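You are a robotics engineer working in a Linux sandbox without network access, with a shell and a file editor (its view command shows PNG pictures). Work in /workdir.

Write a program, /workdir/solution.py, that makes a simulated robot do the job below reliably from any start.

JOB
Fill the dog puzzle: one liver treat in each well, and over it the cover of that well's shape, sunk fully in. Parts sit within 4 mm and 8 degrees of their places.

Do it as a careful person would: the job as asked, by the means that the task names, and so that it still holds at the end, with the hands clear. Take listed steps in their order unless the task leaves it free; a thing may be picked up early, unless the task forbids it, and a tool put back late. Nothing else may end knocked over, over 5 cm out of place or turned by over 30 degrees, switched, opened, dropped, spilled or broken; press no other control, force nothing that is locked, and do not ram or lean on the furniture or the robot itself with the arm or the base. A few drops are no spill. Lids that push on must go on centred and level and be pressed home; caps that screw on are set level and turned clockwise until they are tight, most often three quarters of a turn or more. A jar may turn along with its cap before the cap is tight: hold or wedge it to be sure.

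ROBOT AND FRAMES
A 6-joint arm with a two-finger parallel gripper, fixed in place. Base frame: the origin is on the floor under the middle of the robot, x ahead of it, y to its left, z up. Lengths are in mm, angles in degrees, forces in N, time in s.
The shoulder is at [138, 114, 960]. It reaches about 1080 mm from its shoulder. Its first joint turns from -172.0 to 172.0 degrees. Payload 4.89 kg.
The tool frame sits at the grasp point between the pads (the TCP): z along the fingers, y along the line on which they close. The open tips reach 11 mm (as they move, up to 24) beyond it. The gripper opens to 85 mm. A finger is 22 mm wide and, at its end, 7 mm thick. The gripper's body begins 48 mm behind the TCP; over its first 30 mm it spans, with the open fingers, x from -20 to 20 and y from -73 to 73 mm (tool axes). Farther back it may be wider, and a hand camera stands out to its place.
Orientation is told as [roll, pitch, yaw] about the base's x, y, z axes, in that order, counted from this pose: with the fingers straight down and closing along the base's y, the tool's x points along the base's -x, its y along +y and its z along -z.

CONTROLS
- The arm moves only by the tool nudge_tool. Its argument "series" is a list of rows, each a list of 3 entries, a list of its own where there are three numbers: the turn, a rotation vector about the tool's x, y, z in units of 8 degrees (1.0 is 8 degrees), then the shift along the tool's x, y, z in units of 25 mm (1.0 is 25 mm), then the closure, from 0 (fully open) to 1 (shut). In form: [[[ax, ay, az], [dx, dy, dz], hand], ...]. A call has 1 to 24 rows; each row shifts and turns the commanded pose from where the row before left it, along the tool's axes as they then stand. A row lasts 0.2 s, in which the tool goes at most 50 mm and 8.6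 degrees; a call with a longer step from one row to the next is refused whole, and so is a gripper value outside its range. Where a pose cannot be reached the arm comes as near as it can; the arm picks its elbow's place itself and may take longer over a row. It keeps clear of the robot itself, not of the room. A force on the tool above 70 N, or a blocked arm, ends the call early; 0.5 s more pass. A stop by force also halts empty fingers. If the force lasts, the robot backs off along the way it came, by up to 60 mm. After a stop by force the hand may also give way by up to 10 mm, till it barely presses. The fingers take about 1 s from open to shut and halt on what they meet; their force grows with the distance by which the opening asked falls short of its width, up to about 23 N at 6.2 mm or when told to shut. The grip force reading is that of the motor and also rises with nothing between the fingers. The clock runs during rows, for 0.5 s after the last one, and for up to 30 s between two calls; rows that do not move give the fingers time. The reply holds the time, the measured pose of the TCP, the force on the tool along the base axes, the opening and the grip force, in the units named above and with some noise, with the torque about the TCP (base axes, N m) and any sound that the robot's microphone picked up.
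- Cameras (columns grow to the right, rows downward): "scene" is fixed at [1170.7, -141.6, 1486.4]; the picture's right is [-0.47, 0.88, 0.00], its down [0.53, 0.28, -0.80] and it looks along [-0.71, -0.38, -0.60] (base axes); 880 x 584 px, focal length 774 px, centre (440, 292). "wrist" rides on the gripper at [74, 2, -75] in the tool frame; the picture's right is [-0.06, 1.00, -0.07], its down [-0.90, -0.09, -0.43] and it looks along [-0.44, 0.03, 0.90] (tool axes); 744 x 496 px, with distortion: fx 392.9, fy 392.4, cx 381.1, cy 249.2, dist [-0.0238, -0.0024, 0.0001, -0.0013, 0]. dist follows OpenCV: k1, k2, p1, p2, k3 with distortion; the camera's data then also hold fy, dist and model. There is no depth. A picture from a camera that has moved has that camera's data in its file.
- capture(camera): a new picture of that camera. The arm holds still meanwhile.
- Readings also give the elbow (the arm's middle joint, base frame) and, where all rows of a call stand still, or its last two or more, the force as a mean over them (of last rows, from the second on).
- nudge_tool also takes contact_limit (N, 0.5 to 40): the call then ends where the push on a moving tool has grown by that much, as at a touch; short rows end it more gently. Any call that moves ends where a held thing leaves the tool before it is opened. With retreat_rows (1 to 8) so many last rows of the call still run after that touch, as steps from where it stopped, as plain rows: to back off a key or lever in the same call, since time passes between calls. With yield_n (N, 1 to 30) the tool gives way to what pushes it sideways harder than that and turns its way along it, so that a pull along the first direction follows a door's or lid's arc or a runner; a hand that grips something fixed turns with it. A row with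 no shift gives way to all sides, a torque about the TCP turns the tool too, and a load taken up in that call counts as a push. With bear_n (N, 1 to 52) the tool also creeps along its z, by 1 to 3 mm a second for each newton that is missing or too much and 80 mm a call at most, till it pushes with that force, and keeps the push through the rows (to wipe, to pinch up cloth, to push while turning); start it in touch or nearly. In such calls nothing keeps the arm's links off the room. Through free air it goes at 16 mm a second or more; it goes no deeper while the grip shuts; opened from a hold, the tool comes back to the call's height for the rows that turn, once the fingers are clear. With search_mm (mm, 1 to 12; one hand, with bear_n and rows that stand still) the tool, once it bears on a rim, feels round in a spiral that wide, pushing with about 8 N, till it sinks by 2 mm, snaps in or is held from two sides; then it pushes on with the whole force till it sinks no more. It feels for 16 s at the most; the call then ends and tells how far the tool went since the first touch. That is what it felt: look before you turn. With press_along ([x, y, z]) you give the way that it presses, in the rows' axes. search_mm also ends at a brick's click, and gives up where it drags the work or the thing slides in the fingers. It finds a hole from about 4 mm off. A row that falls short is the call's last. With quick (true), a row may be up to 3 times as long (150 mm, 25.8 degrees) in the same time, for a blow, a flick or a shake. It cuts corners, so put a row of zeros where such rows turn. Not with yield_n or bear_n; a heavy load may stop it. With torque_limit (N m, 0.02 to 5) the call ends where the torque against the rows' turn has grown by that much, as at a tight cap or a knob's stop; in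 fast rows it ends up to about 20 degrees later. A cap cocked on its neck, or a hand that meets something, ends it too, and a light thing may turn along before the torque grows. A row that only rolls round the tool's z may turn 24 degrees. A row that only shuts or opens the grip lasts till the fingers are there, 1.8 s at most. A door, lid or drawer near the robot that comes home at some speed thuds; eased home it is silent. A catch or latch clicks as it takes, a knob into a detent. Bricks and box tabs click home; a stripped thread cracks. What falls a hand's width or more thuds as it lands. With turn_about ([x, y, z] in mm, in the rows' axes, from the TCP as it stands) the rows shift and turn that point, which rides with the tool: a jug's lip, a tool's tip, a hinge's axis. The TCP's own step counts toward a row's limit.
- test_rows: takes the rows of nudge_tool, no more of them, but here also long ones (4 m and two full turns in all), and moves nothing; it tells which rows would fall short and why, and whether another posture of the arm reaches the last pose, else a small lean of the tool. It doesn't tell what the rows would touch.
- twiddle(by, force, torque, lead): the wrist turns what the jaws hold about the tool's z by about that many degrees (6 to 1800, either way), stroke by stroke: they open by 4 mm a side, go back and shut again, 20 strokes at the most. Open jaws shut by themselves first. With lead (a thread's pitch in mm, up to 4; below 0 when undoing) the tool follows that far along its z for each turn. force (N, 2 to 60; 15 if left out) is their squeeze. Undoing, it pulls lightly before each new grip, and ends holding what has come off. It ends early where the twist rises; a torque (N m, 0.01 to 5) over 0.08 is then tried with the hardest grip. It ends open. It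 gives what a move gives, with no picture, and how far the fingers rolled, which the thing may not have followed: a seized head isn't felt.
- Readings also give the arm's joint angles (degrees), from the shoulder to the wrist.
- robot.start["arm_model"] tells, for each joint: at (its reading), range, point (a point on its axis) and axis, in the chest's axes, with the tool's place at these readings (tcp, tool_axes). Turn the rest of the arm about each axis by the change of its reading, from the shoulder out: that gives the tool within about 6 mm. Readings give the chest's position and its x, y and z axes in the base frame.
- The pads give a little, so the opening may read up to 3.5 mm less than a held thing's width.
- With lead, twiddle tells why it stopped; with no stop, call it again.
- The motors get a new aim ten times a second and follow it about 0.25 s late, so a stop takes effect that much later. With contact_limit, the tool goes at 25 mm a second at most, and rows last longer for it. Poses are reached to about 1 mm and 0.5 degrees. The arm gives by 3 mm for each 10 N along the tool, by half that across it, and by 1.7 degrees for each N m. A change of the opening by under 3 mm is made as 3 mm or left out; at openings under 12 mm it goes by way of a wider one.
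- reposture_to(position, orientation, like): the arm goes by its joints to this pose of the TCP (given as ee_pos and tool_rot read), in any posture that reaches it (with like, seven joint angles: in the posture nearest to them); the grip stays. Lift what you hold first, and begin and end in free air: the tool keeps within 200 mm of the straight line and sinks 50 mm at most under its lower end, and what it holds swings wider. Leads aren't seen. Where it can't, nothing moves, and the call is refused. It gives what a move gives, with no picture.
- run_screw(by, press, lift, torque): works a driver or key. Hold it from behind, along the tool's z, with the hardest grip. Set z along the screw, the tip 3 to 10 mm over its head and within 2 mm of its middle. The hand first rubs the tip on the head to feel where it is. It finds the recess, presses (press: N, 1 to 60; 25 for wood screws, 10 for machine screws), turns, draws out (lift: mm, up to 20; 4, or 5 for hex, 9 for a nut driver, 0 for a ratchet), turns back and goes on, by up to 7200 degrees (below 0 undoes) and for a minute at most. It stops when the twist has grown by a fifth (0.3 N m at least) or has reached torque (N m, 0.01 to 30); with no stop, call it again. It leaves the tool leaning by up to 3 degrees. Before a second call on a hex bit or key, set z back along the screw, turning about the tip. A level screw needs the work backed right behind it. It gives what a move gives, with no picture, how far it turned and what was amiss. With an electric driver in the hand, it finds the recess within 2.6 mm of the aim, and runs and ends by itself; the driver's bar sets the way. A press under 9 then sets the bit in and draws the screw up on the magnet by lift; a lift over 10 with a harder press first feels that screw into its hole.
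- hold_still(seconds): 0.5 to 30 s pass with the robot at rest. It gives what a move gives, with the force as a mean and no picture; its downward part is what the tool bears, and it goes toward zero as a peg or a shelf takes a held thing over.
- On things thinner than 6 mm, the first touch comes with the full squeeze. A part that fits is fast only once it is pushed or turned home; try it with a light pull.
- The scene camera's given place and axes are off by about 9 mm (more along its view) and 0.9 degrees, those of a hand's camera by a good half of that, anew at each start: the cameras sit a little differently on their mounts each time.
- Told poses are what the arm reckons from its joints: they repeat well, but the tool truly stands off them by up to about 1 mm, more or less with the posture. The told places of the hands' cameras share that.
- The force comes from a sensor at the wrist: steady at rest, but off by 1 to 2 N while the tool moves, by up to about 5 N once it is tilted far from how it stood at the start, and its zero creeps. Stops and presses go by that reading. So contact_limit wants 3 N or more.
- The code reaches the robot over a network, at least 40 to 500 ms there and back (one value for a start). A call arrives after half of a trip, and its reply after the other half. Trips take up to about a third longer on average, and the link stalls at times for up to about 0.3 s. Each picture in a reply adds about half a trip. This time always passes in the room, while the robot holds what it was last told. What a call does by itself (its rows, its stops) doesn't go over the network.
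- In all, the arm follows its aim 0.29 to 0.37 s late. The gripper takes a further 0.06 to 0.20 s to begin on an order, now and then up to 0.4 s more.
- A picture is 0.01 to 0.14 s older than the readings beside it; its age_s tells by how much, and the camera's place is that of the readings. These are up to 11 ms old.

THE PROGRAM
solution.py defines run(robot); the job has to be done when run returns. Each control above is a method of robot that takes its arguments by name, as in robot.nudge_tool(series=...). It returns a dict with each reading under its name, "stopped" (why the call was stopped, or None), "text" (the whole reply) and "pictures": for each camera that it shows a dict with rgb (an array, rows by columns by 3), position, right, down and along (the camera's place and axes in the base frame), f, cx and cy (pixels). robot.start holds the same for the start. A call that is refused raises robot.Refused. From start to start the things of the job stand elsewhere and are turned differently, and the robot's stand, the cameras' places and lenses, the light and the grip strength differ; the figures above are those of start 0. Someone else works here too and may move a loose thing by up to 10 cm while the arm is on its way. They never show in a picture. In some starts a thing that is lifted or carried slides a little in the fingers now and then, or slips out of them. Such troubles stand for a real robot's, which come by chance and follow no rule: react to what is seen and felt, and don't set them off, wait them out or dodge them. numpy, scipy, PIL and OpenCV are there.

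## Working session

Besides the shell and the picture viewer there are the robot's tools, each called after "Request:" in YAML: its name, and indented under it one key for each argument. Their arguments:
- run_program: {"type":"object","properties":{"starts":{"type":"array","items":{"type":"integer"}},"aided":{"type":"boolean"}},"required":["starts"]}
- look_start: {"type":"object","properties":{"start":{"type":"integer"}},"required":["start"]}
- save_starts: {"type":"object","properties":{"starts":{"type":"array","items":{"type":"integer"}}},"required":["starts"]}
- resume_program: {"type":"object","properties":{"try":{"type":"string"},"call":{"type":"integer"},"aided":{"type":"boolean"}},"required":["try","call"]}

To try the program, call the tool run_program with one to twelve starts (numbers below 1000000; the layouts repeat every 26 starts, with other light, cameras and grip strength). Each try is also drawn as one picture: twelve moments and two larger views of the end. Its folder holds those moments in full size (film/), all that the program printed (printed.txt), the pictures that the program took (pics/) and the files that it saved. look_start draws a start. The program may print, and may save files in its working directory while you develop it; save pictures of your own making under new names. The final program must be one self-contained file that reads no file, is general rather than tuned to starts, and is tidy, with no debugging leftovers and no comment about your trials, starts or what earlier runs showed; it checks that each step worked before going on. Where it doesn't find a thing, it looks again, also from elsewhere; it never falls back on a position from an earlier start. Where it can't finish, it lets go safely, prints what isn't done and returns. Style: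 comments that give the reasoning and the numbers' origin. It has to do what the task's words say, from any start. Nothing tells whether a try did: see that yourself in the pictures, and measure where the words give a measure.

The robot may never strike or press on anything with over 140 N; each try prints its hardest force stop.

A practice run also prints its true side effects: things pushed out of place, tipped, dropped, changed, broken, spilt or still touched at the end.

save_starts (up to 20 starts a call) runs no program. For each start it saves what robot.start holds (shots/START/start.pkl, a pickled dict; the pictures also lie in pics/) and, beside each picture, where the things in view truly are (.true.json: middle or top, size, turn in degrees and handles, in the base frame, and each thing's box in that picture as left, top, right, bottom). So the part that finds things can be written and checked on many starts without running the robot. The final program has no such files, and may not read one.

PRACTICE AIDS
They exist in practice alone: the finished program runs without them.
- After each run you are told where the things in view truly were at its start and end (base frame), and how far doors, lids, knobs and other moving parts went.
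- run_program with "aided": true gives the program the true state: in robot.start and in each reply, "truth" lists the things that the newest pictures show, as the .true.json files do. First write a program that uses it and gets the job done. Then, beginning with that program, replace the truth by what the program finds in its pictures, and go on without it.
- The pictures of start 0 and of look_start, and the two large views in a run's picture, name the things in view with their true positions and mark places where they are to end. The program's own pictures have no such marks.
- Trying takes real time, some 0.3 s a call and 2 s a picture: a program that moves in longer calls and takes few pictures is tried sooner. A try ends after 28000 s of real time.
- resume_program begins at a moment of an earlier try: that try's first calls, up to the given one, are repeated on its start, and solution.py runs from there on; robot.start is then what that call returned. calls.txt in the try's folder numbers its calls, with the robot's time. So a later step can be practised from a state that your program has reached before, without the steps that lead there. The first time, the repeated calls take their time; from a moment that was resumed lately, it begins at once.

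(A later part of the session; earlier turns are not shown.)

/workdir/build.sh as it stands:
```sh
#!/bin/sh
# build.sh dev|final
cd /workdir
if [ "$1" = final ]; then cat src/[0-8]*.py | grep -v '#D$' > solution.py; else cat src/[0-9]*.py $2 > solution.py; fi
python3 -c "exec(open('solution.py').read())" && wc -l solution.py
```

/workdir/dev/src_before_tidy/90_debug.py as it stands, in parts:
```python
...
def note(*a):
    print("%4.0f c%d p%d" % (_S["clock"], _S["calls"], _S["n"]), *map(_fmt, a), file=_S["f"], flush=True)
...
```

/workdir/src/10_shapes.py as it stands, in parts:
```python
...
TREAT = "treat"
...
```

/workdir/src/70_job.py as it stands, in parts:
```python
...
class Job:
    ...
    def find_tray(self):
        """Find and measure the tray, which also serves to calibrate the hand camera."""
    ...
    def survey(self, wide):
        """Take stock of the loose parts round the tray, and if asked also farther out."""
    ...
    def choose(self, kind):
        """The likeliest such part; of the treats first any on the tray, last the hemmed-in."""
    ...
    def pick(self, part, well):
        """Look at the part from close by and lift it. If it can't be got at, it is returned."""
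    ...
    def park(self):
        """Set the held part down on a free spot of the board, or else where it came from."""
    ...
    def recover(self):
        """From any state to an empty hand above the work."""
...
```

Request:
run_program:
  starts: [13,14,15,16,17,18]

```text
start 13: the program ran to its end; ended at 1768 s after 728 calls; force stops 0; side effects: none; picture: runs/042_start13/film.png
truly, at the start (base frame, mm): dog puzzle middle [438.0, -710.0, 791.0], turned 175.0 degrees; liver treat middle [707.0, -703.0, 771.0], turned -91.0 degrees; liver treat middle [505.0, -576.0, 783.0], turned -141.0 degrees; liver treat middle [355.0, -529.0, 783.0], turned 161.0 degrees; liver treat middle [183.0, -720.0, 771.0], turned -119.0 degrees; liver treat middle [450.0, -525.0, 783.0], turned -21.0 degrees; liver treat middle [333.0, -496.0, 771.0], turned 7.0 degrees; bone cover middle [177.0, -533.0, 779.0], turned 80.0 degrees; heart cover middle [582.0, -491.0, 779.0], turned 81.0 degrees; house cover middle [410.0, -819.0, 779.0], turned 97.0 degrees; square cover middle [595.0, -787.0, 790.0], turned 148.0 degrees; round cover middle [254.0, -618.0, 790.0], turned -21.0 degrees; hexagon cover middle [711.0, -615.0, 779.0], turned 93.0 degrees; orange half middle [-9.0, -648.0, 789.0], turned -106.0 degrees; orange half middle [54.0, -666.0, 789.0], turned -106.0 degrees; fruit plate middle [17.0, -675.0, 774.0], turned -106.0 degrees
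truly, at the end (base frame, mm): dog puzzle middle [438.0, -710.0, 791.0], turned 175.0 degrees; liver treat middle [357.0, -740.0, 788.0], turned 170.0 degrees; bone cover middle [510.0, -754.0, 815.0], turned 175.0 degrees; heart cover middle [434.0, -746.0, 815.0], turned 176.0 degrees; house cover middle [410.0, -819.0, 779.0], turned 97.0 degrees; square cover middle [517.0, -679.0, 815.0], turned 175.0 degrees; round cover middle [440.0, -673.0, 815.0], turned -1.0 degrees; hexagon cover middle [365.0, -666.0, 815.0], turned 55.0 degrees; orange half middle [-9.0, -648.0, 789.0], turned -106.0 degrees; orange half middle [54.0, -666.0, 789.0], turned -106.0 degrees; fruit plate middle [17.0, -675.0, 774.0], turned -106.0 degrees; orange half middle [7.0, -712.0, 789.0], turned -106.0 degrees; cup of rice middle [-152.0, -716.0, 789.0], turned -77.0 degrees; walnut middle [-286.0, -606.0, 787.0], turned 116.0 degrees; nut bowl middle [-309.0, -617.0, 785.0], turned -94.0 degrees; walnut middle [-310.0, -642.0, 787.0], turned -4.0 degrees
truly, parts that move: wire bail turns from 0 (shut) to 115 (open) degrees: 0 at the start, 0 to 0 on the way, 0 at the end; citrus press lever turns from -6 (shut) to 100 (open) degrees: 100 at the start, 100 to 100 on the way, 100 at the end
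Setback: the fingers missed the treat.
Setback: the house is not where it seemed to be.
Setback: the house is not where it seemed to be.
Setback: the house is not where it seemed to be.
Setback: the house is not where it seemed to be.
Setback: the house is not where it seemed to be.
Setback: the house is not where it seemed to be.
Setback: the house is not where it seemed to be.
Setback: the house is not where it seemed to be.
Setback: the house is not where it seemed to be.
Setback: the house is not where it seemed to be.
Setback: the house is not where it seemed to be.
Setback: the house is not where it seemed to be.
Setback: the house is not where it seemed to be.
Setback: the house is not where it seemed to be.
Not done: the cover of the house well.

start 14: the program ran to its end; ended at 650 s after 294 calls; force stops 0; side effects: none; picture: runs/042_start14/film.png
truly, at the start (base frame, mm): dog puzzle middle [575.0, -547.0, 799.0], turned -156.0 degrees; liver treat middle [782.0, -562.0, 790.0], turned -58.0 degrees; liver treat middle [573.0, -365.0, 778.0], turned -4.0 degrees; liver treat middle [564.0, -426.0, 790.0], turned -113.0 degrees; liver treat middle [512.0, -441.0, 790.0], turned -101.0 degrees; liver treat middle [360.0, -487.0, 790.0], turned 48.0 degrees; liver treat middle [516.0, -402.0, 790.0], turned -165.0 degrees; bone cover middle [313.0, -382.0, 786.0], turned 5.0 degrees; heart cover middle [657.0, -335.0, 786.0], turned 97.0 degrees; house cover middle [578.0, -690.0, 786.0], turned -173.0 degrees; square cover middle [754.0, -643.0, 794.0], turned 177.0 degrees; round cover middle [310.0, -540.0, 797.0], turned 22.0 degrees; hexagon cover middle [768.0, -383.0, 797.0], turned -1.0 degrees
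truly, at the end (base frame, mm): dog puzzle middle [575.0, -547.0, 799.0], turned -155.0 degrees; bone cover middle [665.0, -550.0, 824.0], turned 24.0 degrees; heart cover middle [590.0, -582.0, 824.0], turned -155.0 degrees; house cover middle [520.0, -620.0, 824.0], turned -155.0 degrees; square cover middle [632.0, -478.0, 824.0], turned -155.0 degrees; round cover middle [558.0, -511.0, 824.0], turned 47.0 degrees; hexagon cover middle [485.0, -544.0, 824.0], turned -36.0 degrees
truly, parts that move: wire bail turns from 0 (shut) to 115 (open) degrees: 0 at the start, 0 to 0 on the way, 0 at the end
Setback: stopped in row 8: the held thing left the tool.
Setback: the well can't be reached with this grip.
Done: each well holds a treat and is closed by its cover.

start 15: the program ran to its end; ended at 622 s after 272 calls; force stops 0; side effects: none; picture: runs/042_start15/film.png
truly, at the start (base frame, mm): dog puzzle middle [576.0, -614.0, 785.0], turned -177.0 degrees; liver treat middle [841.0, -532.0, 777.0], turned -68.0 degrees; liver treat middle [651.0, -489.0, 777.0], turned -124.0 degrees; liver treat middle [545.0, -472.0, 777.0], turned 59.0 degrees; liver treat middle [324.0, -554.0, 764.0], turned 114.0 degrees; liver treat middle [621.0, -434.0, 764.0], turned -89.0 degrees; liver treat middle [397.0, -645.0, 777.0], turned 44.0 degrees; bone cover middle [393.0, -472.0, 783.0], turned -176.0 degrees; heart cover middle [801.0, -566.0, 783.0], turned -152.0 degrees; house cover middle [388.0, -748.0, 771.0], turned -73.0 degrees; square cover middle [800.0, -699.0, 783.0], turned -79.0 degrees; round cover middle [399.0, -574.0, 783.0], turned -138.0 degrees; hexagon cover middle [724.0, -455.0, 783.0], turned 72.0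 degrees
truly, at the end (base frame, mm): dog puzzle middle [576.0, -613.0, 785.0], turned -177.0 degrees; bone cover middle [649.0, -644.0, 807.0], turned -176.0 degrees; heart cover middle [578.0, -646.0, 807.0], turned -177.0 degrees; house cover middle [508.0, -656.0, 807.0], turned -178.0 degrees; square cover middle [646.0, -575.0, 807.0], turned -86.0 degrees; round cover middle [575.0, -577.0, 807.0], turned -120.0 degrees; hexagon cover middle [503.0, -582.0, 807.0], turned 64.0 degrees
truly, parts that move: wire bail turns from 0 (shut) to 115 (open) degrees: 0 at the start, 0 to 0 on the way, 0 at the end
Setback: stopped in row 5: the held thing left the tool.
Done: each well holds a treat and is closed by its cover.

start 16: the program ran to its end; ended at 613 s after 312 calls; force stops 0; side effects: none; picture: runs/042_start16/film.png
truly, at the start (base frame, mm): dog puzzle middle [372.0, -640.0, 792.0], turned 175.0 degrees; liver treat middle [439.0, -467.0, 770.0], turned -46.0 degrees; liver treat middle [237.0, -482.0, 770.0], turned 142.0 degrees; liver treat middle [356.0, -498.0, 783.0], turned 159.0 degrees; liver treat middle [198.0, -596.0, 783.0], turned -7.0 degrees; liver treat middle [320.0, -522.0, 783.0], turned 1.0 degrees; liver treat middle [252.0, -520.0, 783.0], turned 134.0 degrees; bone cover middle [152.0, -461.0, 778.0], turned -6.0 degrees; heart cover middle [625.0, -534.0, 778.0], turned 115.0 degrees; house cover middle [114.0, -748.0, 790.0], turned 123.0 degrees; square cover middle [588.0, -724.0, 790.0], turned 140.0 degrees; round cover middle [90.0, -661.0, 785.0], turned -111.0 degrees; hexagon cover middle [588.0, -620.0, 790.0], turned 60.0 degrees; treat board middle [350.0, -618.0, 768.0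], turned -177.0 degrees; bottle stopper middle [743.0, -672.0, 1049.0], turned -18.0 degrees; wire bail middle [743.0, -672.0, 1044.0], turned to 0.0 degrees (shut 0.0, open 115.0)
truly, at the end (base frame, mm): dog puzzle middle [372.0, -640.0, 792.0], turned 175.0 degrees; bone cover middle [445.0, -686.0, 816.0], turned -5.0 degrees; heart cover middle [368.0, -676.0, 816.0], turned 175.0 degrees; house cover middle [291.0, -676.0, 816.0], turned 174.0 degrees; square cover middle [452.0, -610.0, 816.0], turned 175.0 degrees; round cover middle [375.0, -603.0, 816.0], turned -82.0 degrees; hexagon cover middle [300.0, -596.0, 816.0], turned 55.0 degrees; treat board middle [350.0, -618.0, 768.0], turned -177.0 degrees; bottle stopper middle [743.0, -672.0, 1049.0], turned -18.0 degrees; wire bail middle [743.0, -672.0, 1044.0], turned to 0.0 degrees (shut 0.0, open 115.0)
truly, parts that move: wire bail turns from 0 (shut) to 115 (open) degrees: 0 at the start, 0 to 0 on the way, 0 at the end
Setback: the fingers missed the treat.
Setback: stopped in row 6: the held thing left the tool.
Done: each well holds a treat and is closed by its cover.

start 17: the program ran to its end; ended at 561 s after 284 calls; force stops 0; side effects: none; picture: runs/042_start17/film.png
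truly, at the start (base frame, mm): dog puzzle middle [649.0, 317.0, 797.0], turned -104.0 degrees; liver treat middle [474.0, 432.0, 777.0], turned 159.0 degrees; liver treat middle [503.0, 335.0, 777.0], turned 66.0 degrees; liver treat middle [731.0, 529.0, 789.0], turned -133.0 degrees; liver treat middle [507.0, 233.0, 777.0], turned -155.0 degrees; liver treat middle [536.0, 388.0, 789.0], turned 71.0 degrees; liver treat middle [587.0, 178.0, 789.0], turned -160.0 degrees; bone cover middle [467.0, 142.0, 784.0], turned 158.0 degrees; heart cover middle [560.0, 552.0, 796.0], turned -174.0 degrees; house cover middle [817.0, 141.0, 784.0], turned 125.0 degrees; square cover middle [784.0, 514.0, 792.0], turned -12.0 degrees; round cover middle [645.0, 528.0, 796.0], turned 68.0 degrees; hexagon cover middle [595.0, 105.0, 796.0], turned 128.0 degrees; orange half middle [673.0, -95.0, 795.0], turned -6.0 degrees; orange half middle [681.0, -29.0, 795.0], turned -6.0 degrees; fruit plate middle [696.0, -64.0, 779.0], turned -6.0 degrees
truly, at the end (base frame, mm): dog puzzle middle [649.0, 317.0, 797.0], turned -104.0 degrees; bone cover middle [706.0, 384.0, 822.0], turned -104.0 degrees; heart cover middle [684.0, 309.0, 822.0], turned -105.0 degrees; house cover middle [671.0, 232.0, 822.0], turned -105.0 degrees; square cover middle [631.0, 402.0, 822.0], turned 75.0 degrees; round cover middle [611.0, 326.0, 822.0], turned 57.0 degrees; hexagon cover middle [593.0, 252.0, 822.0], turned 136.0 degrees; orange half middle [673.0, -95.0, 795.0], turned -6.0 degrees; orange half middle [681.0, -29.0, 795.0], turned -6.0 degrees; fruit plate middle [696.0, -64.0, 779.0], turned -6.0 degrees; orange half middle [734.0, -68.0, 795.0], turned -6.0 degrees; cup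 of rice middle [749.0, -249.0, 795.0], turned -11.0 degrees; walnut middle [623.0, -392.0, 792.0], turned 162.0 degrees; walnut middle [592.0, -419.0, 792.0], turned -78.0 degrees
truly, parts that move: wire bail turns from 0 (shut) to 115 (open) degrees: 0 at the start, 0 to 0 on the way, 0 at the end
Setback: the fingers missed the treat.
Done: each well holds a treat and is closed by its cover.

start 18: the program ran to its end; ended at 523 s after 254 calls; force stops 0; side effects: none; picture: runs/042_start18/film.png
truly, at the start (base frame, mm): dog puzzle middle [564.0, -637.0, 780.0], turned -169.0 degrees; liver treat middle [803.0, -553.0, 759.0], turned 126.0 degrees; liver treat middle [498.0, -523.0, 771.0], turned 74.0 degrees; liver treat middle [742.0, -692.0, 771.0], turned -37.0 degrees; liver treat middle [610.0, -454.0, 759.0], turned 176.0 degrees; liver treat middle [290.0, -668.0, 759.0], turned 64.0 degrees; liver treat middle [386.0, -477.0, 759.0], turned 162.0 degrees; bone cover middle [294.0, -468.0, 766.0], turned -25.0 degrees; heart cover middle [805.0, -490.0, 766.0], turned -2.0 degrees; house cover middle [452.0, -794.0, 766.0], turned -14.0 degrees; square cover middle [817.0, -646.0, 766.0], turned 96.0 degrees; round cover middle [363.0, -603.0, 778.0], turned 146.0 degrees; hexagon cover middle [697.0, -439.0, 772.0], turned -106.0 degrees
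truly, at the end (base frame, mm): dog puzzle middle [564.0, -637.0, 780.0], turned -169.0 degrees; bone cover middle [649.0, -659.0, 804.0], turned 11.0 degrees; heart cover middle [572.0, -673.0, 804.0], turned -169.0 degrees; house cover middle [496.0, -694.0, 804.0], turned -169.0 degrees; square cover middle [635.0, -584.0, 804.0], turned 101.0 degrees; round cover middle [556.0, -599.0, 804.0], turned 167.0 degrees; hexagon cover middle [480.0, -615.0, 804.0], turned -108.0 degrees
truly, parts that move: wire bail turns from 0 (shut) to 115 (open) degrees: 0 at the start, 0 to 0 on the way, 0 at the end
Setback: the well can't be reached with this grip.
Done: each well holds a treat and is closed by its cover.
```

View /workdir/runs/042_start13/film.png

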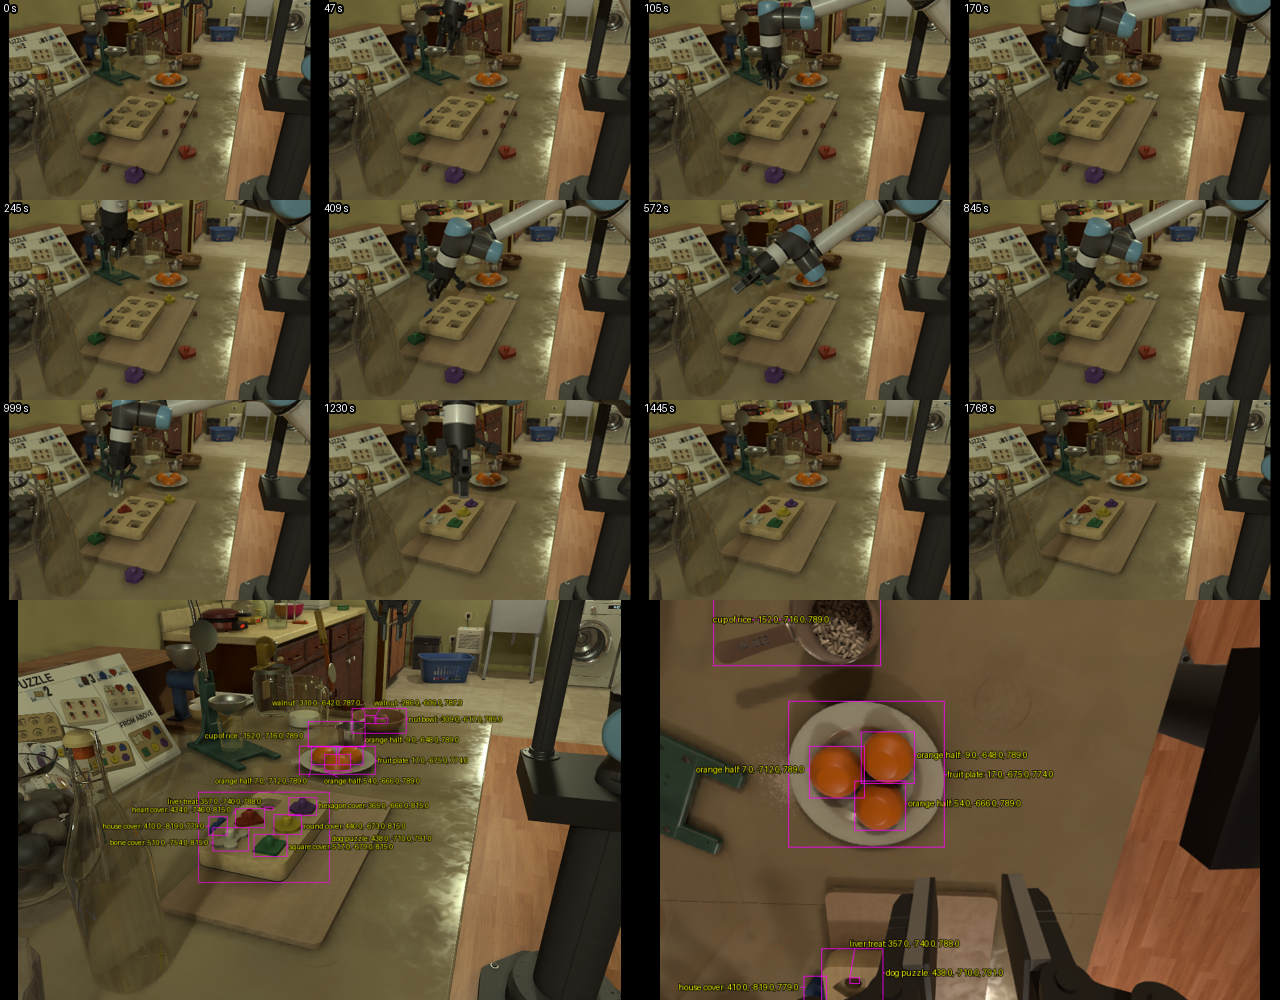

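```bash
cd /workdir && cp solution.py /tmp/final_042.py; cat src/40_find.py; cat dev/lib.py
```

```text
# ----------------------------------------------------------------------------------------------
# Finding the board and the loose parts.
# ----------------------------------------------------------------------------------------------
# How each part typically stands out from the wood and table round it, in View.colour's channels.
TINT = {"house": (-0.31, -0.70, -0.75), "heart": (-0.21, 0.90, 0.15), "bone": (0.37, -0.10, -0.04),
        "hexagon": (-0.14, 0.19, -0.51), "round": (0.0, 0.10, 0.74),
        "square": (-0.36, -0.81, -0.03), TREAT: (-0.35, 0.30, 0.10)}
USUAL_GROUND = (-0.27, -0.02, -0.08)    # how that ground typically differs from the tray's top
TINTED = 0.15       # likeness below which a thing has not got a part's colour
TREAT_SHOWS = 0.95  # treat_contrast is about 0.4 for an empty pit and 1.7 for a filled one
LEVEL = (5, 5, 0.4, 0.02, 0.02, 10)     # slack of a thing that lies flat at a known height
FREE = (5, 5, 3, 10, 10, 20)


def likeness(contrast, kind):
    """0 to 1. Brightness counts half, because shadows and glare change it."""
    d, tint = contrast * [0.5, 1, 1], np.array(TINT[kind]) * [0.5, 1, 1]
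    along = np.maximum(d @ unit(tint), 0)
    return (np.minimum(along / (0.6 * np.linalg.norm(tint)), 1)
            * (along / (np.linalg.norm(d, axis=-1) + 1e-6)) ** 4)


def liver_likeness(colour, bench):
    """0 to 1. The treats share one hue to about 0.02, so once that is known they can be told even
    from a table that is nearly as red."""
    if bench.liver is None:
        return 0.0
    return np.exp(-np.sum(((colour - bench.liver)[..., 1:] / 0.08) ** 2, axis=-1))


def edge_field(colour, grain):
    """The edges of a flattened picture as complex numbers of size 0 to 1. They point at twice
    the angle of the gradient, so that a step up and a step down are the same."""
    edge = ((cv2.Sobel(colour, -1, 1, 0) + 1j * cv2.Sobel(colour, -1, 0, 1)) ** 2).sum(2) / 64
    return edge / (abs(edge) + 6 * grain)


def outline_score(field, rim, cells_per_mm):
    """How much of an outline, in its best turn, the edges show round each cell."""
    half = int(40 * cells_per_mm)
    best = 0
    for yaw in range(0, 360, 10):
        points, normals = apply(yawed(yaw), rim.points), apply(yawed(yaw), rim.normals)
        column, row, _ = np.rint(points * cells_per_mm).astype(int).T + half
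        model = np.zeros((2 * half + 1,) * 2, np.complex64)
        np.add.at(model, (row, column), (normals[:, 0] + 1j * normals[:, 1]) ** 2 / len(points))
        best = np.maximum(best, cv2.filter2D(field.real, -1, model.real)
                          + cv2.filter2D(field.imag, -1, model.imag))
    return best


def blobs(view, bench):
    """(strength, kind, point) of patches that have a part's colour and size."""
    cell = 2.5
    grid = level_grid(bench.on_tray(0, 0, TRAY_HEIGHT)[:3, 3], 460, cell)
    uv = view.project(grid)
    colour, shown = sample(view.colour, uv), view.shows(uv).astype(np.float32)
    # The background is the median over a hand's width; OpenCV wants 8 bits for that.
    packed = np.clip((colour - [4.4, 0.3, 0.3]) * 100 + 128, 0, 255).astype(np.uint8)
    contrast = (packed.astype(np.float32) - cv2.medianBlur(packed, 45)) / 100
    found = []
    for kind in TINT:
        like = likeness(contrast, kind) + (liver_likeness(colour, bench) if kind == TREAT else 0)
        like = (like * shown).astype(np.float32)
        width, count = (5.0, 14) if kind == TREAT else (15.0, 3)
        score = (cv2.GaussianBlur(like, (0, 0), width / cell)
                 - 1.2 * cv2.GaussianBlur(like, (0, 0), 2.2 * width / cell))
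        if kind == "bone":      # as pale as wood, china and glare, but with a telling outline
            field = edge_field(colour, view.grain) * shown
            score = 0.5 * score + outline_score(field, RIM[kind], 0.97 * bench.scale / cell)
        found += [(score[i], kind, grid[i]) for i in peaks(score, count, 4) if score[i] > 0.1]
    return found


def colours_of(views, part):
    """The colour at a part's pose, and how that stands out from the ground round it."""
    inner, outer = (4, 20) if part.kind == TREAT else (14, 42)
    face = apply(part.pose, (inner * ring(16) + 11 * UP) * part.scale)
    own, around = (np.array([view.colour_at(points) for view in views])
                   for points in (face, part.middle + outer * ring(24)))
    return np.median(own, axis=0), np.median(own - around, axis=0)


def tint_of(views, part, bench):
    """How much the colour at a part's pose is that of such a part. A coloured table skews the
    contrast, so a cover is also compared with the tray, and a treat with the other treats."""
    own, contrast = colours_of(views, part)
    stands_out = likeness(contrast, part.kind)
    if part.kind != TREAT:
        return max(stands_out, likeness(own - bench.wood - USUAL_GROUND, part.kind))
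    return stands_out if bench.liver is None else max(stands_out / 4, liver_likeness(own, bench))


def treat_contrast(view, seat):
    """A pit's floor is plain brown, but a treat in it shows lighter and redder on black. Only the
    darkest of the ring round it counts, since a slanting view also shows the lit wall there."""
    middle, around = (sample(view.colour, view.project(apply(seat.pose, points[None] * seat.scale)))
                      for points in (3 * ring(12) + CUBE * UP, 10.5 * ring(24) + (CUBE + 2) * UP))
    return np.median(middle @ [1, 3, 0]) - np.percentile(around @ [1, 3, 0], 15)


def stance(eye, point, height, tilt=(0, 0, 0)):
    """The pose of a part that lies at that height, with its middle on that line of sight."""
    return pose(toward(point[None], eye, height + CUBE / 2)[0], turn(tilt)) @ pose(-CUBE / 2 * UP)


def stances(kind, eye, point, bench):
    """The usual ways for a part to lie, but for its turn."""
    top = bench.tray[2, 3]
    heights = [bench.table, bench.board_top]
    if bench.over_tray(stance(eye, point, top)[:3, 3]):
        depths = (0, RECESS, PIT_FLOOR - GRIP, PIT_FLOOR) if kind == TREAT else (0, RECESS)
        heights += [top - depth * bench.scale for depth in depths]
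    result = [stance(eye, point, height) for height in heights]
    if kind != TREAT:       # across the board's edge
        result += [stance(eye, point, bench.board_top - 4, 19 * axis) for axis in ring(8)]
    return result


def odd_stances(kind, eye, point, bench):
    """How a part may lie after a fall: on or against another, on its side or on its knob."""
    raised = np.array([0, 13]) + (-2 if kind == TREAT else 3)
    heights = raised + (bench.tray[2, 3] - 6 if bench.over_tray(point) else bench.board_top)
    tilts = (15, 35) if kind == TREAT else (20, 42, 65, 90, 115, 137, 158)
    turns = [tilt * axis for tilt in tilts for axis in ring(12)] + [(0, 0, 0)]
    turns += [] if kind == TREAT else [(180, 0, 0)]
    return [stance(eye, point, height, tilt) for height, tilt in product(heights, turns)]


def righted(kind, T, bench):
    """A nearly level cover looks much the same from both sides. Its knob is taken to point up,
    unless the plate then floats by about the knob's length."""
    flipped = T @ pose(PLATE * bench.scale * UP, turn([0, 180, 0]))
    down, up = sorted([T, flipped], key=lambda T: T[2, 2])
    floats = bench.board and bench.fixed_distance(Part(kind, up, bench.scale).skin).min() > 15
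    return down if floats else up


def locate(kind, views, starts, bench, radius=9, step=1.5, edges=None):
    """The best fit of such a part near any of the given poses, however it is turned."""
    edges, scale = edges or edges_of(kind), bench.scale
    guesses = [T @ yawed(yaw) for T in starts for yaw in range(0, PERIOD[kind], 15)]
    poses = [refine(views, edges, T, scale, LEVEL if kind == TREAT and T[2, 2] > 0.99 else FREE)
             for T in slide(views, edges, guesses, scale, radius, 6 + len(starts) // 8, step=step)]
    if kind != TREAT:
        poses = [righted(kind, T, bench) if abs(T[2, 2]) > 0.9 else T for T in poses]
    fits = [Part(kind, T, scale, agreement(views, edges, T, scale)) for T in poses]
    return max(fits, key=bench.credit)


def locate_held(view, held):
    """The part in the fingers. Between flat pads it can only slide along them, swing about the
    closing line, and spin about its knob; the less of that a fit needs, the likelier it is."""
    kind, scale = held.kind, held.scale
    edges, axes, start = edges_of(kind), view.tool[:3, :3], view.tool @ held.pose
    if kind == TREAT:       # only two of its edges show, which can tell no more than a small shift
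        starts, slack = [start], (0.4, 0.1, 0.4, 0.05, 0.5, 0.05)
    else:
        pads, slack = view.tool @ pose(16 * UP), (1, 1, 2, 0.3, 1, 3)
        spins = [0] if kind == "round" else range(-16, 17, 8)
        guesses = [pads @ pose(rotation=turn([0, swing, 0])) @ inverse(pads) @ start @ yawed(spin)
                   for swing, spin in product(range(-24, 25, 8), spins)]
        starts = ([shifted(start, -sag * UP) for sag in range(0, 9, 2)]
                  + slide([view], edges, guesses, scale, 8, keep=4, axes=axes.T[::2], step=1.0))
    poses = [refine([view], edges, T, scale, slack, (T, axes)) for T in starts]
    fits = [Part(kind, inverse(view.tool) @ T, scale, agreement([view], edges, T, scale))
            for T in poses]
    return max(fits, key=lambda fit: fit.match - np.dot(gap(fit.pose, held.pose), (0.015, 0.005)))


def nearest_views(views, point):
    return sorted((view for view in views if view.sees(point + 10 * ring(4)).all()),
                  key=lambda view: view.range_to(point))[:4]


def candidates(kind, leads, views, bench, known):
    """Fits of such a part at its strongest leads, apart from those on known things."""
    tried = []
    for _, _, point, eye in (lead for lead in leads if lead[1] == kind):
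        if len(tried) == (24 if kind == TREAT else 6):
            break
        if any(part.distance(toward(point[None], eye, part.middle[2])) < 2
               for part in known + tried):
            continue
        showing = nearest_views(views, point)
        if showing:
            part = locate(kind, showing, stances(kind, eye, point, bench), bench)
            part.match *= min(1, tint_of(showing, part, bench) / (2 * TINTED))
            tried.append(part)
    return tried


def find_parts(views, bench):
    """The loose parts that the pictures show, the covers first: their knobs look like treats.
    A cover that fits nowhere may lie askew, so its likeliest places are kept for a closer look."""
    leads = sorted(((strength, kind, point, view.camera[:3, 3]) for view in views
                    for strength, kind, point in blobs(view, bench)), key=lambda lead: -lead[0])
    parts, known = [], [bench.seat(name, name) for name in bench.covered]
    for kinds, count, least in ((set(WELLS) - bench.covered, 4, MAYBE / 3), ([TREAT], 10, MAYBE)):
        fits = [part for kind in kinds for part in candidates(kind, leads, views, bench, known)]
        for part in sorted(fits, key=lambda part: -part.match):
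            same = [other for other in parts if other.kind == part.kind]
            if len(same) == count or (same and part.kind != TREAT and same[0].match > SURE):
                continue
            if part.match > least and all(other.distance(part.middle) > 4 for other in known):
                parts.append(part)
                known += [part] if part.match > FOUND else []
    livers = [colours_of([view], part)[0]
              for part in parts if part.kind == TREAT and part.match > SURE
              for view in nearest_views(views, part.middle)]
    if bench.liver is None and len(livers) > 2:
        bench.liver = np.median(livers, axis=0)
        return find_parts(views, bench)
    return parts


def find_board(views, bench):
    """Pose and half sizes of the board: the rectangle of about 500 x 256 mm, turned by up to 30
    degrees against the tray, along which the flattened pictures show the most edges."""
    cell = 2.0
    patch = level_grid(np.zeros(3), 380, cell)
    frame = bench.on_tray(0, 0, TRAY_HEIGHT)
    field, count = 0, 1
    for view in views:
        uv = view.project(apply(frame, patch))
        field = field + view.shows(uv) * edge_field(sample(view.colour, uv), view.grain)
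        count = count + view.shows(uv)
    field, best = field / count, (0.12, None)
    for yaw in np.arange(-30, 30.1, 0.5):
        spin = cv2.getRotationMatrix2D(((len(patch) - 1) / 2,) * 2, yaw, 1)
        across = cv2.warpAffine((field * np.exp(-2j * np.radians(yaw))).real, spin, field.shape)
        ends = cv2.blur(np.maximum(across, 0), (1, 115))
        sides = cv2.blur(np.maximum(-across, 0), (231, 1))
        for a, b in product(range(117, 134, 2), range(59, 70)):
            score = (ends[b:-b, 2 * a:] + ends[b:-b, :-2 * a]
                     + sides[2 * b:, a:-a] + sides[:-2 * b, a:-a]) / 4
            _, top, _, (column, row) = cv2.minMaxLoc(score)
            if top > best[0]:
                best = top, (frame @ yawed(yaw) @ pose(patch[row + b, column + a]),
                             cell * np.array([a, b]))
    return best[1]
import os,glob,pickle,json,time,sys
os.environ['OMP_NUM_THREADS']='1';os.environ['OPENBLAS_NUM_THREADS']='1'
for f in sorted(glob.glob('/workdir/src/[0-8]*.py')): exec(compile(open(f).read(),f,'exec'))
exec(open('/workdir/src/90_debug.py').read()); fmt=_fmt
def told_pose(r): return pose(r['ee_pos'],Rotation.from_euler('xyz',r['tool_rot'],degrees=True).as_matrix()@DOWN)
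np.set_printoptions(suppress=True,linewidth=200,precision=2)
def yaw_of(T): return np.degrees(np.arctan2(T[1,0],T[0,0]))
def wrap(a,p=360): return (a+p/2)%p-p/2
def draw(pic,view,items,centre=None,half=100,out=400):
    im=np.ascontiguousarray(np.clip(pic['rgb'][...,::-1]*1.4,0,255).astype(np.uint8))
    if centre is None: k=1;o=np.zeros(2)
    else:
        k=out/(2*half);o=view.project(centre)-half
        im=cv2.warpAffine(im,np.array([[k,0,-k*o[0]],[0,k,-k*o[1]]]),(out,out),flags=cv2.INTER_CUBIC)
    for e,T,s in items:
        _,uv,_=view.outline(e,T,s)
        for p,ok in zip((uv-o)*k,view.shows(uv)): cv2.circle(im,tuple(np.rint(p*8).astype(int).tolist()),8,(255,255,0) if ok else (0,0,255),-1,cv2.LINE_AA,3)
    return im
def load(s,run='005',verbose=False):
    d=pickle.load(open(f'/workdir/shots/{s}/start.pkl','rb'))
    L=[l for l in pickle.load(open(f'/workdir/runs/{run}_start{s}/log.pkl','rb')) if 'wrist' in l['pictures']]
    m=Mount(inverse(told_pose(d))@camera_pose(d['pictures']['wrist']))
    t=json.load(open(f'/workdir/shots/{s}/pics/000_scene.true.json'))['things']
    c=np.array(t[0]['centre']); c[2]=805
    v=View(L[0]['pictures']['wrist'],m)
    mt,T,sc=spot_tray(v,c,200,1)[0]
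    V=[v]; T,sc=calibrate(V,T,sc,(8,6,4,3,2)); ag=[]
    for l in L:
        if l['tag']=='p':
            v=View(l['pictures']['wrist'],m); V.append(v)
            T,sc=calibrate(V,T,sc,(16,16,12,8,8,5,3) if len(V)<5 else (8,5,3))
    T,sc=calibrate(V,T,sc,(3,2,2,2))
    if verbose: print(s,round(mt,2),(T[:3,3]-[*t[0]['centre'][:2],t[0]['foot_top_z'][1]]),round(wrap(yaw_of(T)-t[0]['yaw']),2),round(sc*240-t[0]['size'][0],2),np.array([agreement([v],tray_edges,T,sc) for v in V]),(inverse(m.told)@m.true)[:3,3],turn_of((inverse(m.told)@m.true)[:3,:3]))
    return d,L,m,T,sc,t
def loadrun(name):
    K=pickle.load(open(f'/workdir/runs/{name}/keep.pkl','rb')); c=[k for k in K if k['tag']=='cal'][-1]
    m=Mount.__new__(Mount); m.__dict__.update(c.get('mount',c)); P={k['n']:k for k in K if k['tag']=='pic'}
    def get(n):
        p=dict(P[n]['pic']); p['rgb']=cv2.imdecode(p['rgb'],-1); return p,View(p,m,P[n]['opening'])
    b=Bench(np.array([60,0,960.])); b.tray=c['tray']; b.scale=c['scale']
    c0=[k for k in K if k['tag']=='cal'][0]; b.wood=np.median([get(n)[1].colour_at(apply(b.tray,b.scale*(TRAY.points-8*TRAY.normals))) for n in range(c0['n']-5,c0['n']+1)],0)
    return K,b,get
def sheet(ims,n,name='a'):
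    ims=ims+[ims[0]*0]*(-len(ims)%n); cv2.imwrite(f'/workdir/pics/{name}.png',np.vstack([np.hstack(ims[i:i+n]) for i in range(0,len(ims),n)]))
def recal(K,b,get):
    c=[k for k in K if k['tag']=='cal']; k=[k for k in K if k['tag']=='survey'][0]
    if len(c)>1: return
    c=c[0]; old=c['tray']
    b.tray,b.scale=calibrate([get(n)[1] for n in list(range(c['n']-5,c['n']+1))+list(range(k['n']-5,k['n']+1))],c['tray'],b.scale,(6,4,3,2,2))
    for q in K:
        if q['tag']=='survey': q['tray']=b.tray
```

```bash
cd /workdir && awk '$2>370 && $2<640 && /capture/{printf "%s:%s ",$1,$2}' runs/042_start13/calls.txt; echo; cat src/30_bench.py
```

```text
173:374.9 175:377.1 180:385.9 182:390.4 184:395.2 186:409.1 188:416.3 191:424.5 194:438.1 196:440.6 198:443.7 200:446.7 202:449.6 204:452.4 206:457.6 208:461.2 210:464.1 212:466.9 214:469.8 217:478.0 219:480.9 221:484.3 224:511.3 226:516.2 228:529.8 231:537.9 233:540.6 235:543.5 237:546.3 239:549.2 241:551.7 244:562.3 246:566.0 248:568.9 250:571.7 252:574.8 255:583.1 257:586.0 259:589.3 262:616.9 264:621.7 266:635.0 


# ----------------------------------------------------------------------------------------------
# The bench: what is known to lie where, and how much room that leaves.
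# ----------------------------------------------------------------------------------------------
COMPASS = ring(36)
TALL = 380.0        # above the table, what bottles and jars come up to
# Agreement of a fit: chance edges give about 0.3, a thing in plain view 0.6 to 0.9.
MAYBE, FOUND, SURE = 0.3, 0.42, 0.52


def slab(outline_distance, z, bottom, top):
    """Signed distance from a flat shape that reaches from bottom to top."""
    d, h = outline_distance, np.maximum(bottom - z, z - top)
    return np.hypot(np.maximum(d, 0), np.maximum(h, 0)) + np.minimum(np.maximum(d, h), 0)


class Part:
    """A treat or a cover, with how well the pictures bear out its pose (0 to 1)."""

    def __init__(self, kind, T, scale, match=1.0):
        self.kind, self.pose, self.scale, self.match = kind, T, scale, match

    @property
    def middle(self):
        return apply(self.pose, CUBE / 2 * self.scale * UP)

    @cached_property
    def skin(self):
        """Points on its surface."""
        if self.kind == TREAT:
            points = (np.mgrid[-1:2, -1:2, 0:3].reshape(3, -1).T) * CUBE / 2
        else:
            rim = (RIM[self.kind].points - PLAY * RIM[self.kind].normals)[::3]
            points = np.vstack([rim, rim + PLATE * UP, KNOB_RADIUS * ring(8) + KNOB_TOP * UP])
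        return apply(self.pose, points * self.scale)

    def distance(self, points):
        p = apply(inverse(self.pose), points) / self.scale
        x, y, z = np.moveaxis(p, -1, 0)
        if self.kind == TREAT:
            square = rounded_box(x, y, CUBE / 2, CUBE / 2, CUBE_ROUNDING)
            return self.scale * slab(square, z, 0, CUBE)
        return self.scale * np.minimum(slab(RIM[self.kind].distance(p) + PLAY, z, 0, PLATE),
                                       slab(np.hypot(x, y) - KNOB_RADIUS, z, 0, KNOB_TOP))


class Bench:
    def __init__(self, base):
        self.tray, self.scale = None, 1.0
        self.board = None               # pose and half sizes, once seen
        self.loose = []                 # parts that lie about
        self.wood = self.liver = None   # the colours of the tray and the treats, once seen
        self.filled, self.covered = set(), set()
        # Strange things, some of them glass, stand round the work and can't be mapped. So the
        # hand keeps to a convex yard round the robot's stand, the tray and the parts.
        self.yard = COMPASS @ base + 400

    @property
    def board_top(self):
        return self.tray[2, 3] - TRAY_HEIGHT * self.scale

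    @property
    def table(self):
        return self.board_top - BOARD

    @property
    def ceiling(self):
        """The height at which the hand and what it carries pass over everything in the yard."""
        return max([self.tray[2, 3] + 4] + [part.skin[:, 2].max() for part in self.parts]) + 16

    @property
    def parts(self):
        return ([part for part in self.loose if part.match > FOUND]
                + [self.seat(name, name) for name in self.covered])

    def on_tray(self, x, y, depth=0.0):
        return self.tray @ pose(np.array([x, y, -depth]) * self.scale)

    def seat(self, kind, well):
        """The part as it is to lie in that well."""
        return Part(kind, self.on_tray(*WELLS[well], PIT_FLOOR if kind == TREAT else RECESS),
                    self.scale)

    def well_of(self, part):
        """The well in which the part lies as it should, or None. A cover caught on the rim is
        tilted by 9 degrees or 4 mm high at least; a treat on top of another is 16 mm high."""
        aside, high, tilt = (6, 8, 30) if part.kind == TREAT else (3.5, 2.5, 5)
        for well in WELLS if part.kind == TREAT else [part.kind]:
            off = inverse(self.seat(part.kind, well).pose) @ part.pose
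            if (np.hypot(*off[:2, 3]) < aside and abs(off[2, 3]) < high
                    and angle(off[:3, 2], UP) < tilt):
                return well
        return None

    def credit(self, part):
        """A fit's match, less something if it floats or sinks in (a picture tells heights poorly)
        and if it lies upside down (without the faint edges of the knob, any cover fits better)."""
        clearance = self.fixed_distance(part.skin).min() if self.board else 0
        return (part.match - np.clip(0.015 * (abs(clearance) - 2), 0, 0.1 if clearance > 0 else 0.2)
                - 0.1 * (part.pose[2, 2] < -0.3))

    def over_tray(self, point):
        return TRAY.distance(apply(inverse(self.tray), point) / self.scale) < 10

    def tray_edges(self, eye):
        return tray_edges(eye, self.covered)

    def tray_distance(self, points):
        p = apply(inverse(self.tray), points) / self.scale
        z = p[..., 2]
        distance = slab(rounded_box(p[..., 0], p[..., 1], *TRAY_HALF, 16), z, -TRAY_HEIGHT, 0)
        for name, middle in WELLS.items():
            q = p[..., :2] - middle
            hollow = np.minimum(slab(RIM[name].distance(q), z, -RECESS, 1e3),
                                slab(PIT.distance(q), z, -PIT_FLOOR, 1e3))
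            distance = np.maximum(distance, -hollow)
        return distance * self.scale

    def off_board(self, points):
        """Signed distance from the board's outline."""
        T, half = self.board
        p = apply(inverse(T), points)
        return rounded_box(p[..., 0], p[..., 1], *half, 10)

    def fixed_distance(self, points):
        z = points[..., 2]
        distances = [z - self.table, self.tray_distance(points)]
        if self.board:
            distances.append(slab(self.off_board(points), z, self.table, self.board_top))
        return np.min(distances, axis=0)

    def distance(self, points):
        """Distance from the nearest thing on the bench."""
        distances = [self.fixed_distance(points)] + [part.distance(points) for part in self.parts]
        return np.min(distances, axis=0)

    def claim_tray(self):
        outline = apply(self.tray, TRAY.points * self.scale)
        self.yard = np.maximum(self.yard, (outline @ COMPASS.T).max(0) + 30)

    def claim_part(self, part):
        self.yard = np.maximum(self.yard, COMPASS @ part.middle + 45)

    def trespass(self, points, radii=0.0):
        """How far the points, or balls round them, stick out of the yard."""
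        beyond = (points @ COMPASS.T - self.yard).max(-1)
        return max(0.0, (np.minimum(beyond, self.table + TALL - points[..., 2]) + radii).max())
```

```bash
cd /workdir && python3 -c "
import cv2,numpy as np
ims=[cv2.convertScaleAbs(cv2.imread('runs/042_start13/pics/%03d_wrist.png'%n),alpha=1.4) for n in (180,182,184,186,188,191)]
ims=[cv2.resize(i,None,fx=.66,fy=.66,interpolation=cv2.INTER_AREA) for i in ims]
cv2.imwrite('pics/a.png',np.vstack([np.hstack(ims[:3]),np.hstack(ims[3:])]))"
cat > dev/x_house.py <<'E'

def _run(robot):
    job = Job(robot); job.find_tray(); job.survey(False)
    job.bench.loose = [p for p in job.bench.loose if p.kind != TREAT]
    for k in range(2):
        try:
            job.recover(); job.pick(job.choose('house'), 'house'); job.park(); break
        except Setback as e: note('SETBACK', str(e))
E
./build.sh dev dev/x_house.py
```

```text
1922 solution.py[ WARN:0@0.008] global loadsave.cpp:275 findDecoder imread_('runs/042_start13/pics/180_wrist.png'): can't open/read file: check file path/integrity
[ WARN:0@0.008] global loadsave.cpp:275 findDecoder imread_('runs/042_start13/pics/182_wrist.png'): can't open/read file: check file path/integrity
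[ WARN:0@0.008] global loadsave.cpp:275 findDecoder imread_('runs/042_start13/pics/184_wrist.png'): can't open/read file: check file path/integrity
[ WARN:0@0.008] global loadsave.cpp:275 findDecoder imread_('runs/042_start13/pics/186_wrist.png'): can't open/read file: check file path/integrity
[ WARN:0@0.008] global loadsave.cpp:275 findDecoder imread_('runs/042_start13/pics/188_wrist.png'): can't open/read file: check file path/integrity
[ WARN:0@0.008] global loadsave.cpp:275 findDecoder imread_('runs/042_start13/pics/191_wrist.png'): can't open/read file: check file path/integrity
Traceback (most recent call last):
  File "<string>", line 4, in <module>
    ims=[cv2.resize(i,None,fx=.66,fy=.66,interpolation=cv2.INTER_AREA) for i in ims]
         ~~~~~~~~~~^^^^^^^^^^^^^^^^^^^^^^^^^^^^^^^^^^^^^^^^^^^^^^^^^^^
cv2.error: OpenCV(4.12.0) /io/opencv/modules/imgproc/src/resize.cpp:4208: error: (-215:Assertion failed) !ssize.empty() in function 'resize'
```

View /workdir/pics/a.png

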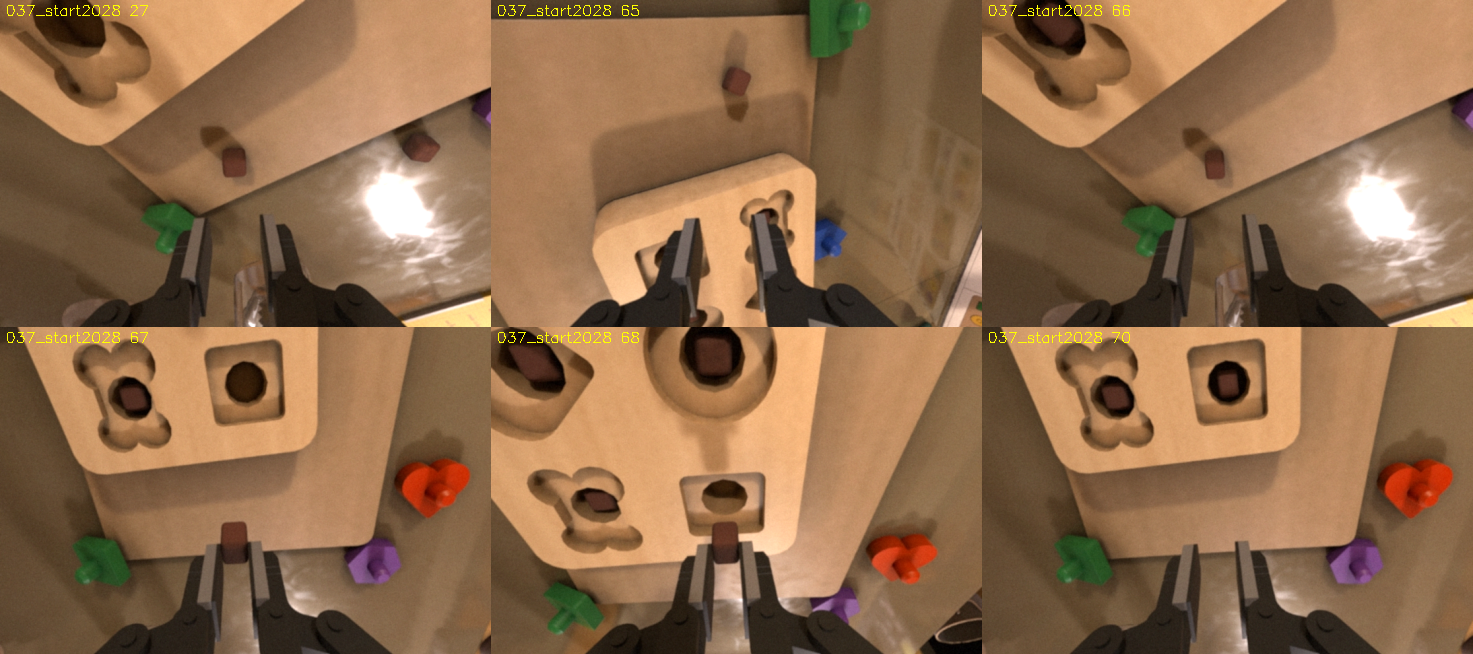

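Request:
run_program:
  starts: [13]
  aided: true

```text
start 13: the program ran to its end; ended at 108 s after 38 calls; force stops 0; side effects: none; picture: runs/043_start13/film.png
truly, at the start (base frame, mm): dog puzzle middle [438.0, -710.0, 791.0], turned 175.0 degrees; liver treat middle [707.0, -703.0, 771.0], turned -91.0 degrees; liver treat middle [505.0, -576.0, 783.0], turned -141.0 degrees; liver treat middle [355.0, -529.0, 783.0], turned 161.0 degrees; liver treat middle [183.0, -720.0, 771.0], turned -119.0 degrees; liver treat middle [450.0, -525.0, 783.0], turned -21.0 degrees; liver treat middle [333.0, -496.0, 771.0], turned 7.0 degrees; bone cover middle [177.0, -533.0, 779.0], turned 80.0 degrees; heart cover middle [582.0, -491.0, 779.0], turned 81.0 degrees; house cover middle [410.0, -819.0, 779.0], turned 97.0 degrees; square cover middle [595.0, -787.0, 790.0], turned 148.0 degrees; round cover middle [254.0, -618.0, 790.0], turned -21.0 degrees; hexagon cover middle [711.0, -615.0, 779.0], turned 93.0 degrees; orange half middle [-9.0, -648.0, 789.0], turned -106.0 degrees; orange half middle [54.0, -666.0, 789.0], turned -106.0 degrees; fruit plate middle [17.0, -675.0, 774.0], turned -106.0 degrees
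truly, at the end (base frame, mm): dog puzzle middle [438.0, -710.0, 791.0], turned 175.0 degrees; liver treat middle [707.0, -703.0, 771.0], turned -91.0 degrees; liver treat middle [505.0, -576.0, 783.0], turned -141.0 degrees; liver treat middle [355.0, -529.0, 783.0], turned 161.0 degrees; liver treat middle [183.0, -720.0, 771.0], turned -119.0 degrees; liver treat middle [450.0, -525.0, 783.0], turned -21.0 degrees; liver treat middle [333.0, -496.0, 771.0], turned 7.0 degrees; bone cover middle [177.0, -533.0, 779.0], turned 80.0 degrees; heart cover middle [582.0, -491.0, 779.0], turned 81.0 degrees; house cover middle [410.0, -819.0, 779.0], turned 97.0 degrees; square cover middle [595.0, -787.0, 790.0], turned 148.0 degrees; round cover middle [254.0, -618.0, 790.0], turned -21.0 degrees; hexagon cover middle [711.0, -615.0, 779.0], turned 93.0 degrees; orange half middle [54.0, -666.0, 789.0], turned -106.0 degrees; orange half middle [-9.0, -648.0, 789.0], turned -106.0 degrees; fruit plate middle [17.0, -675.0, 774.0], turned -106.0 degrees
truly, parts that move: wire bail turns from 0 (shut) to 115 (open) degrees: 0 at the start, 0 to 0 on the way, 0 at the end
```

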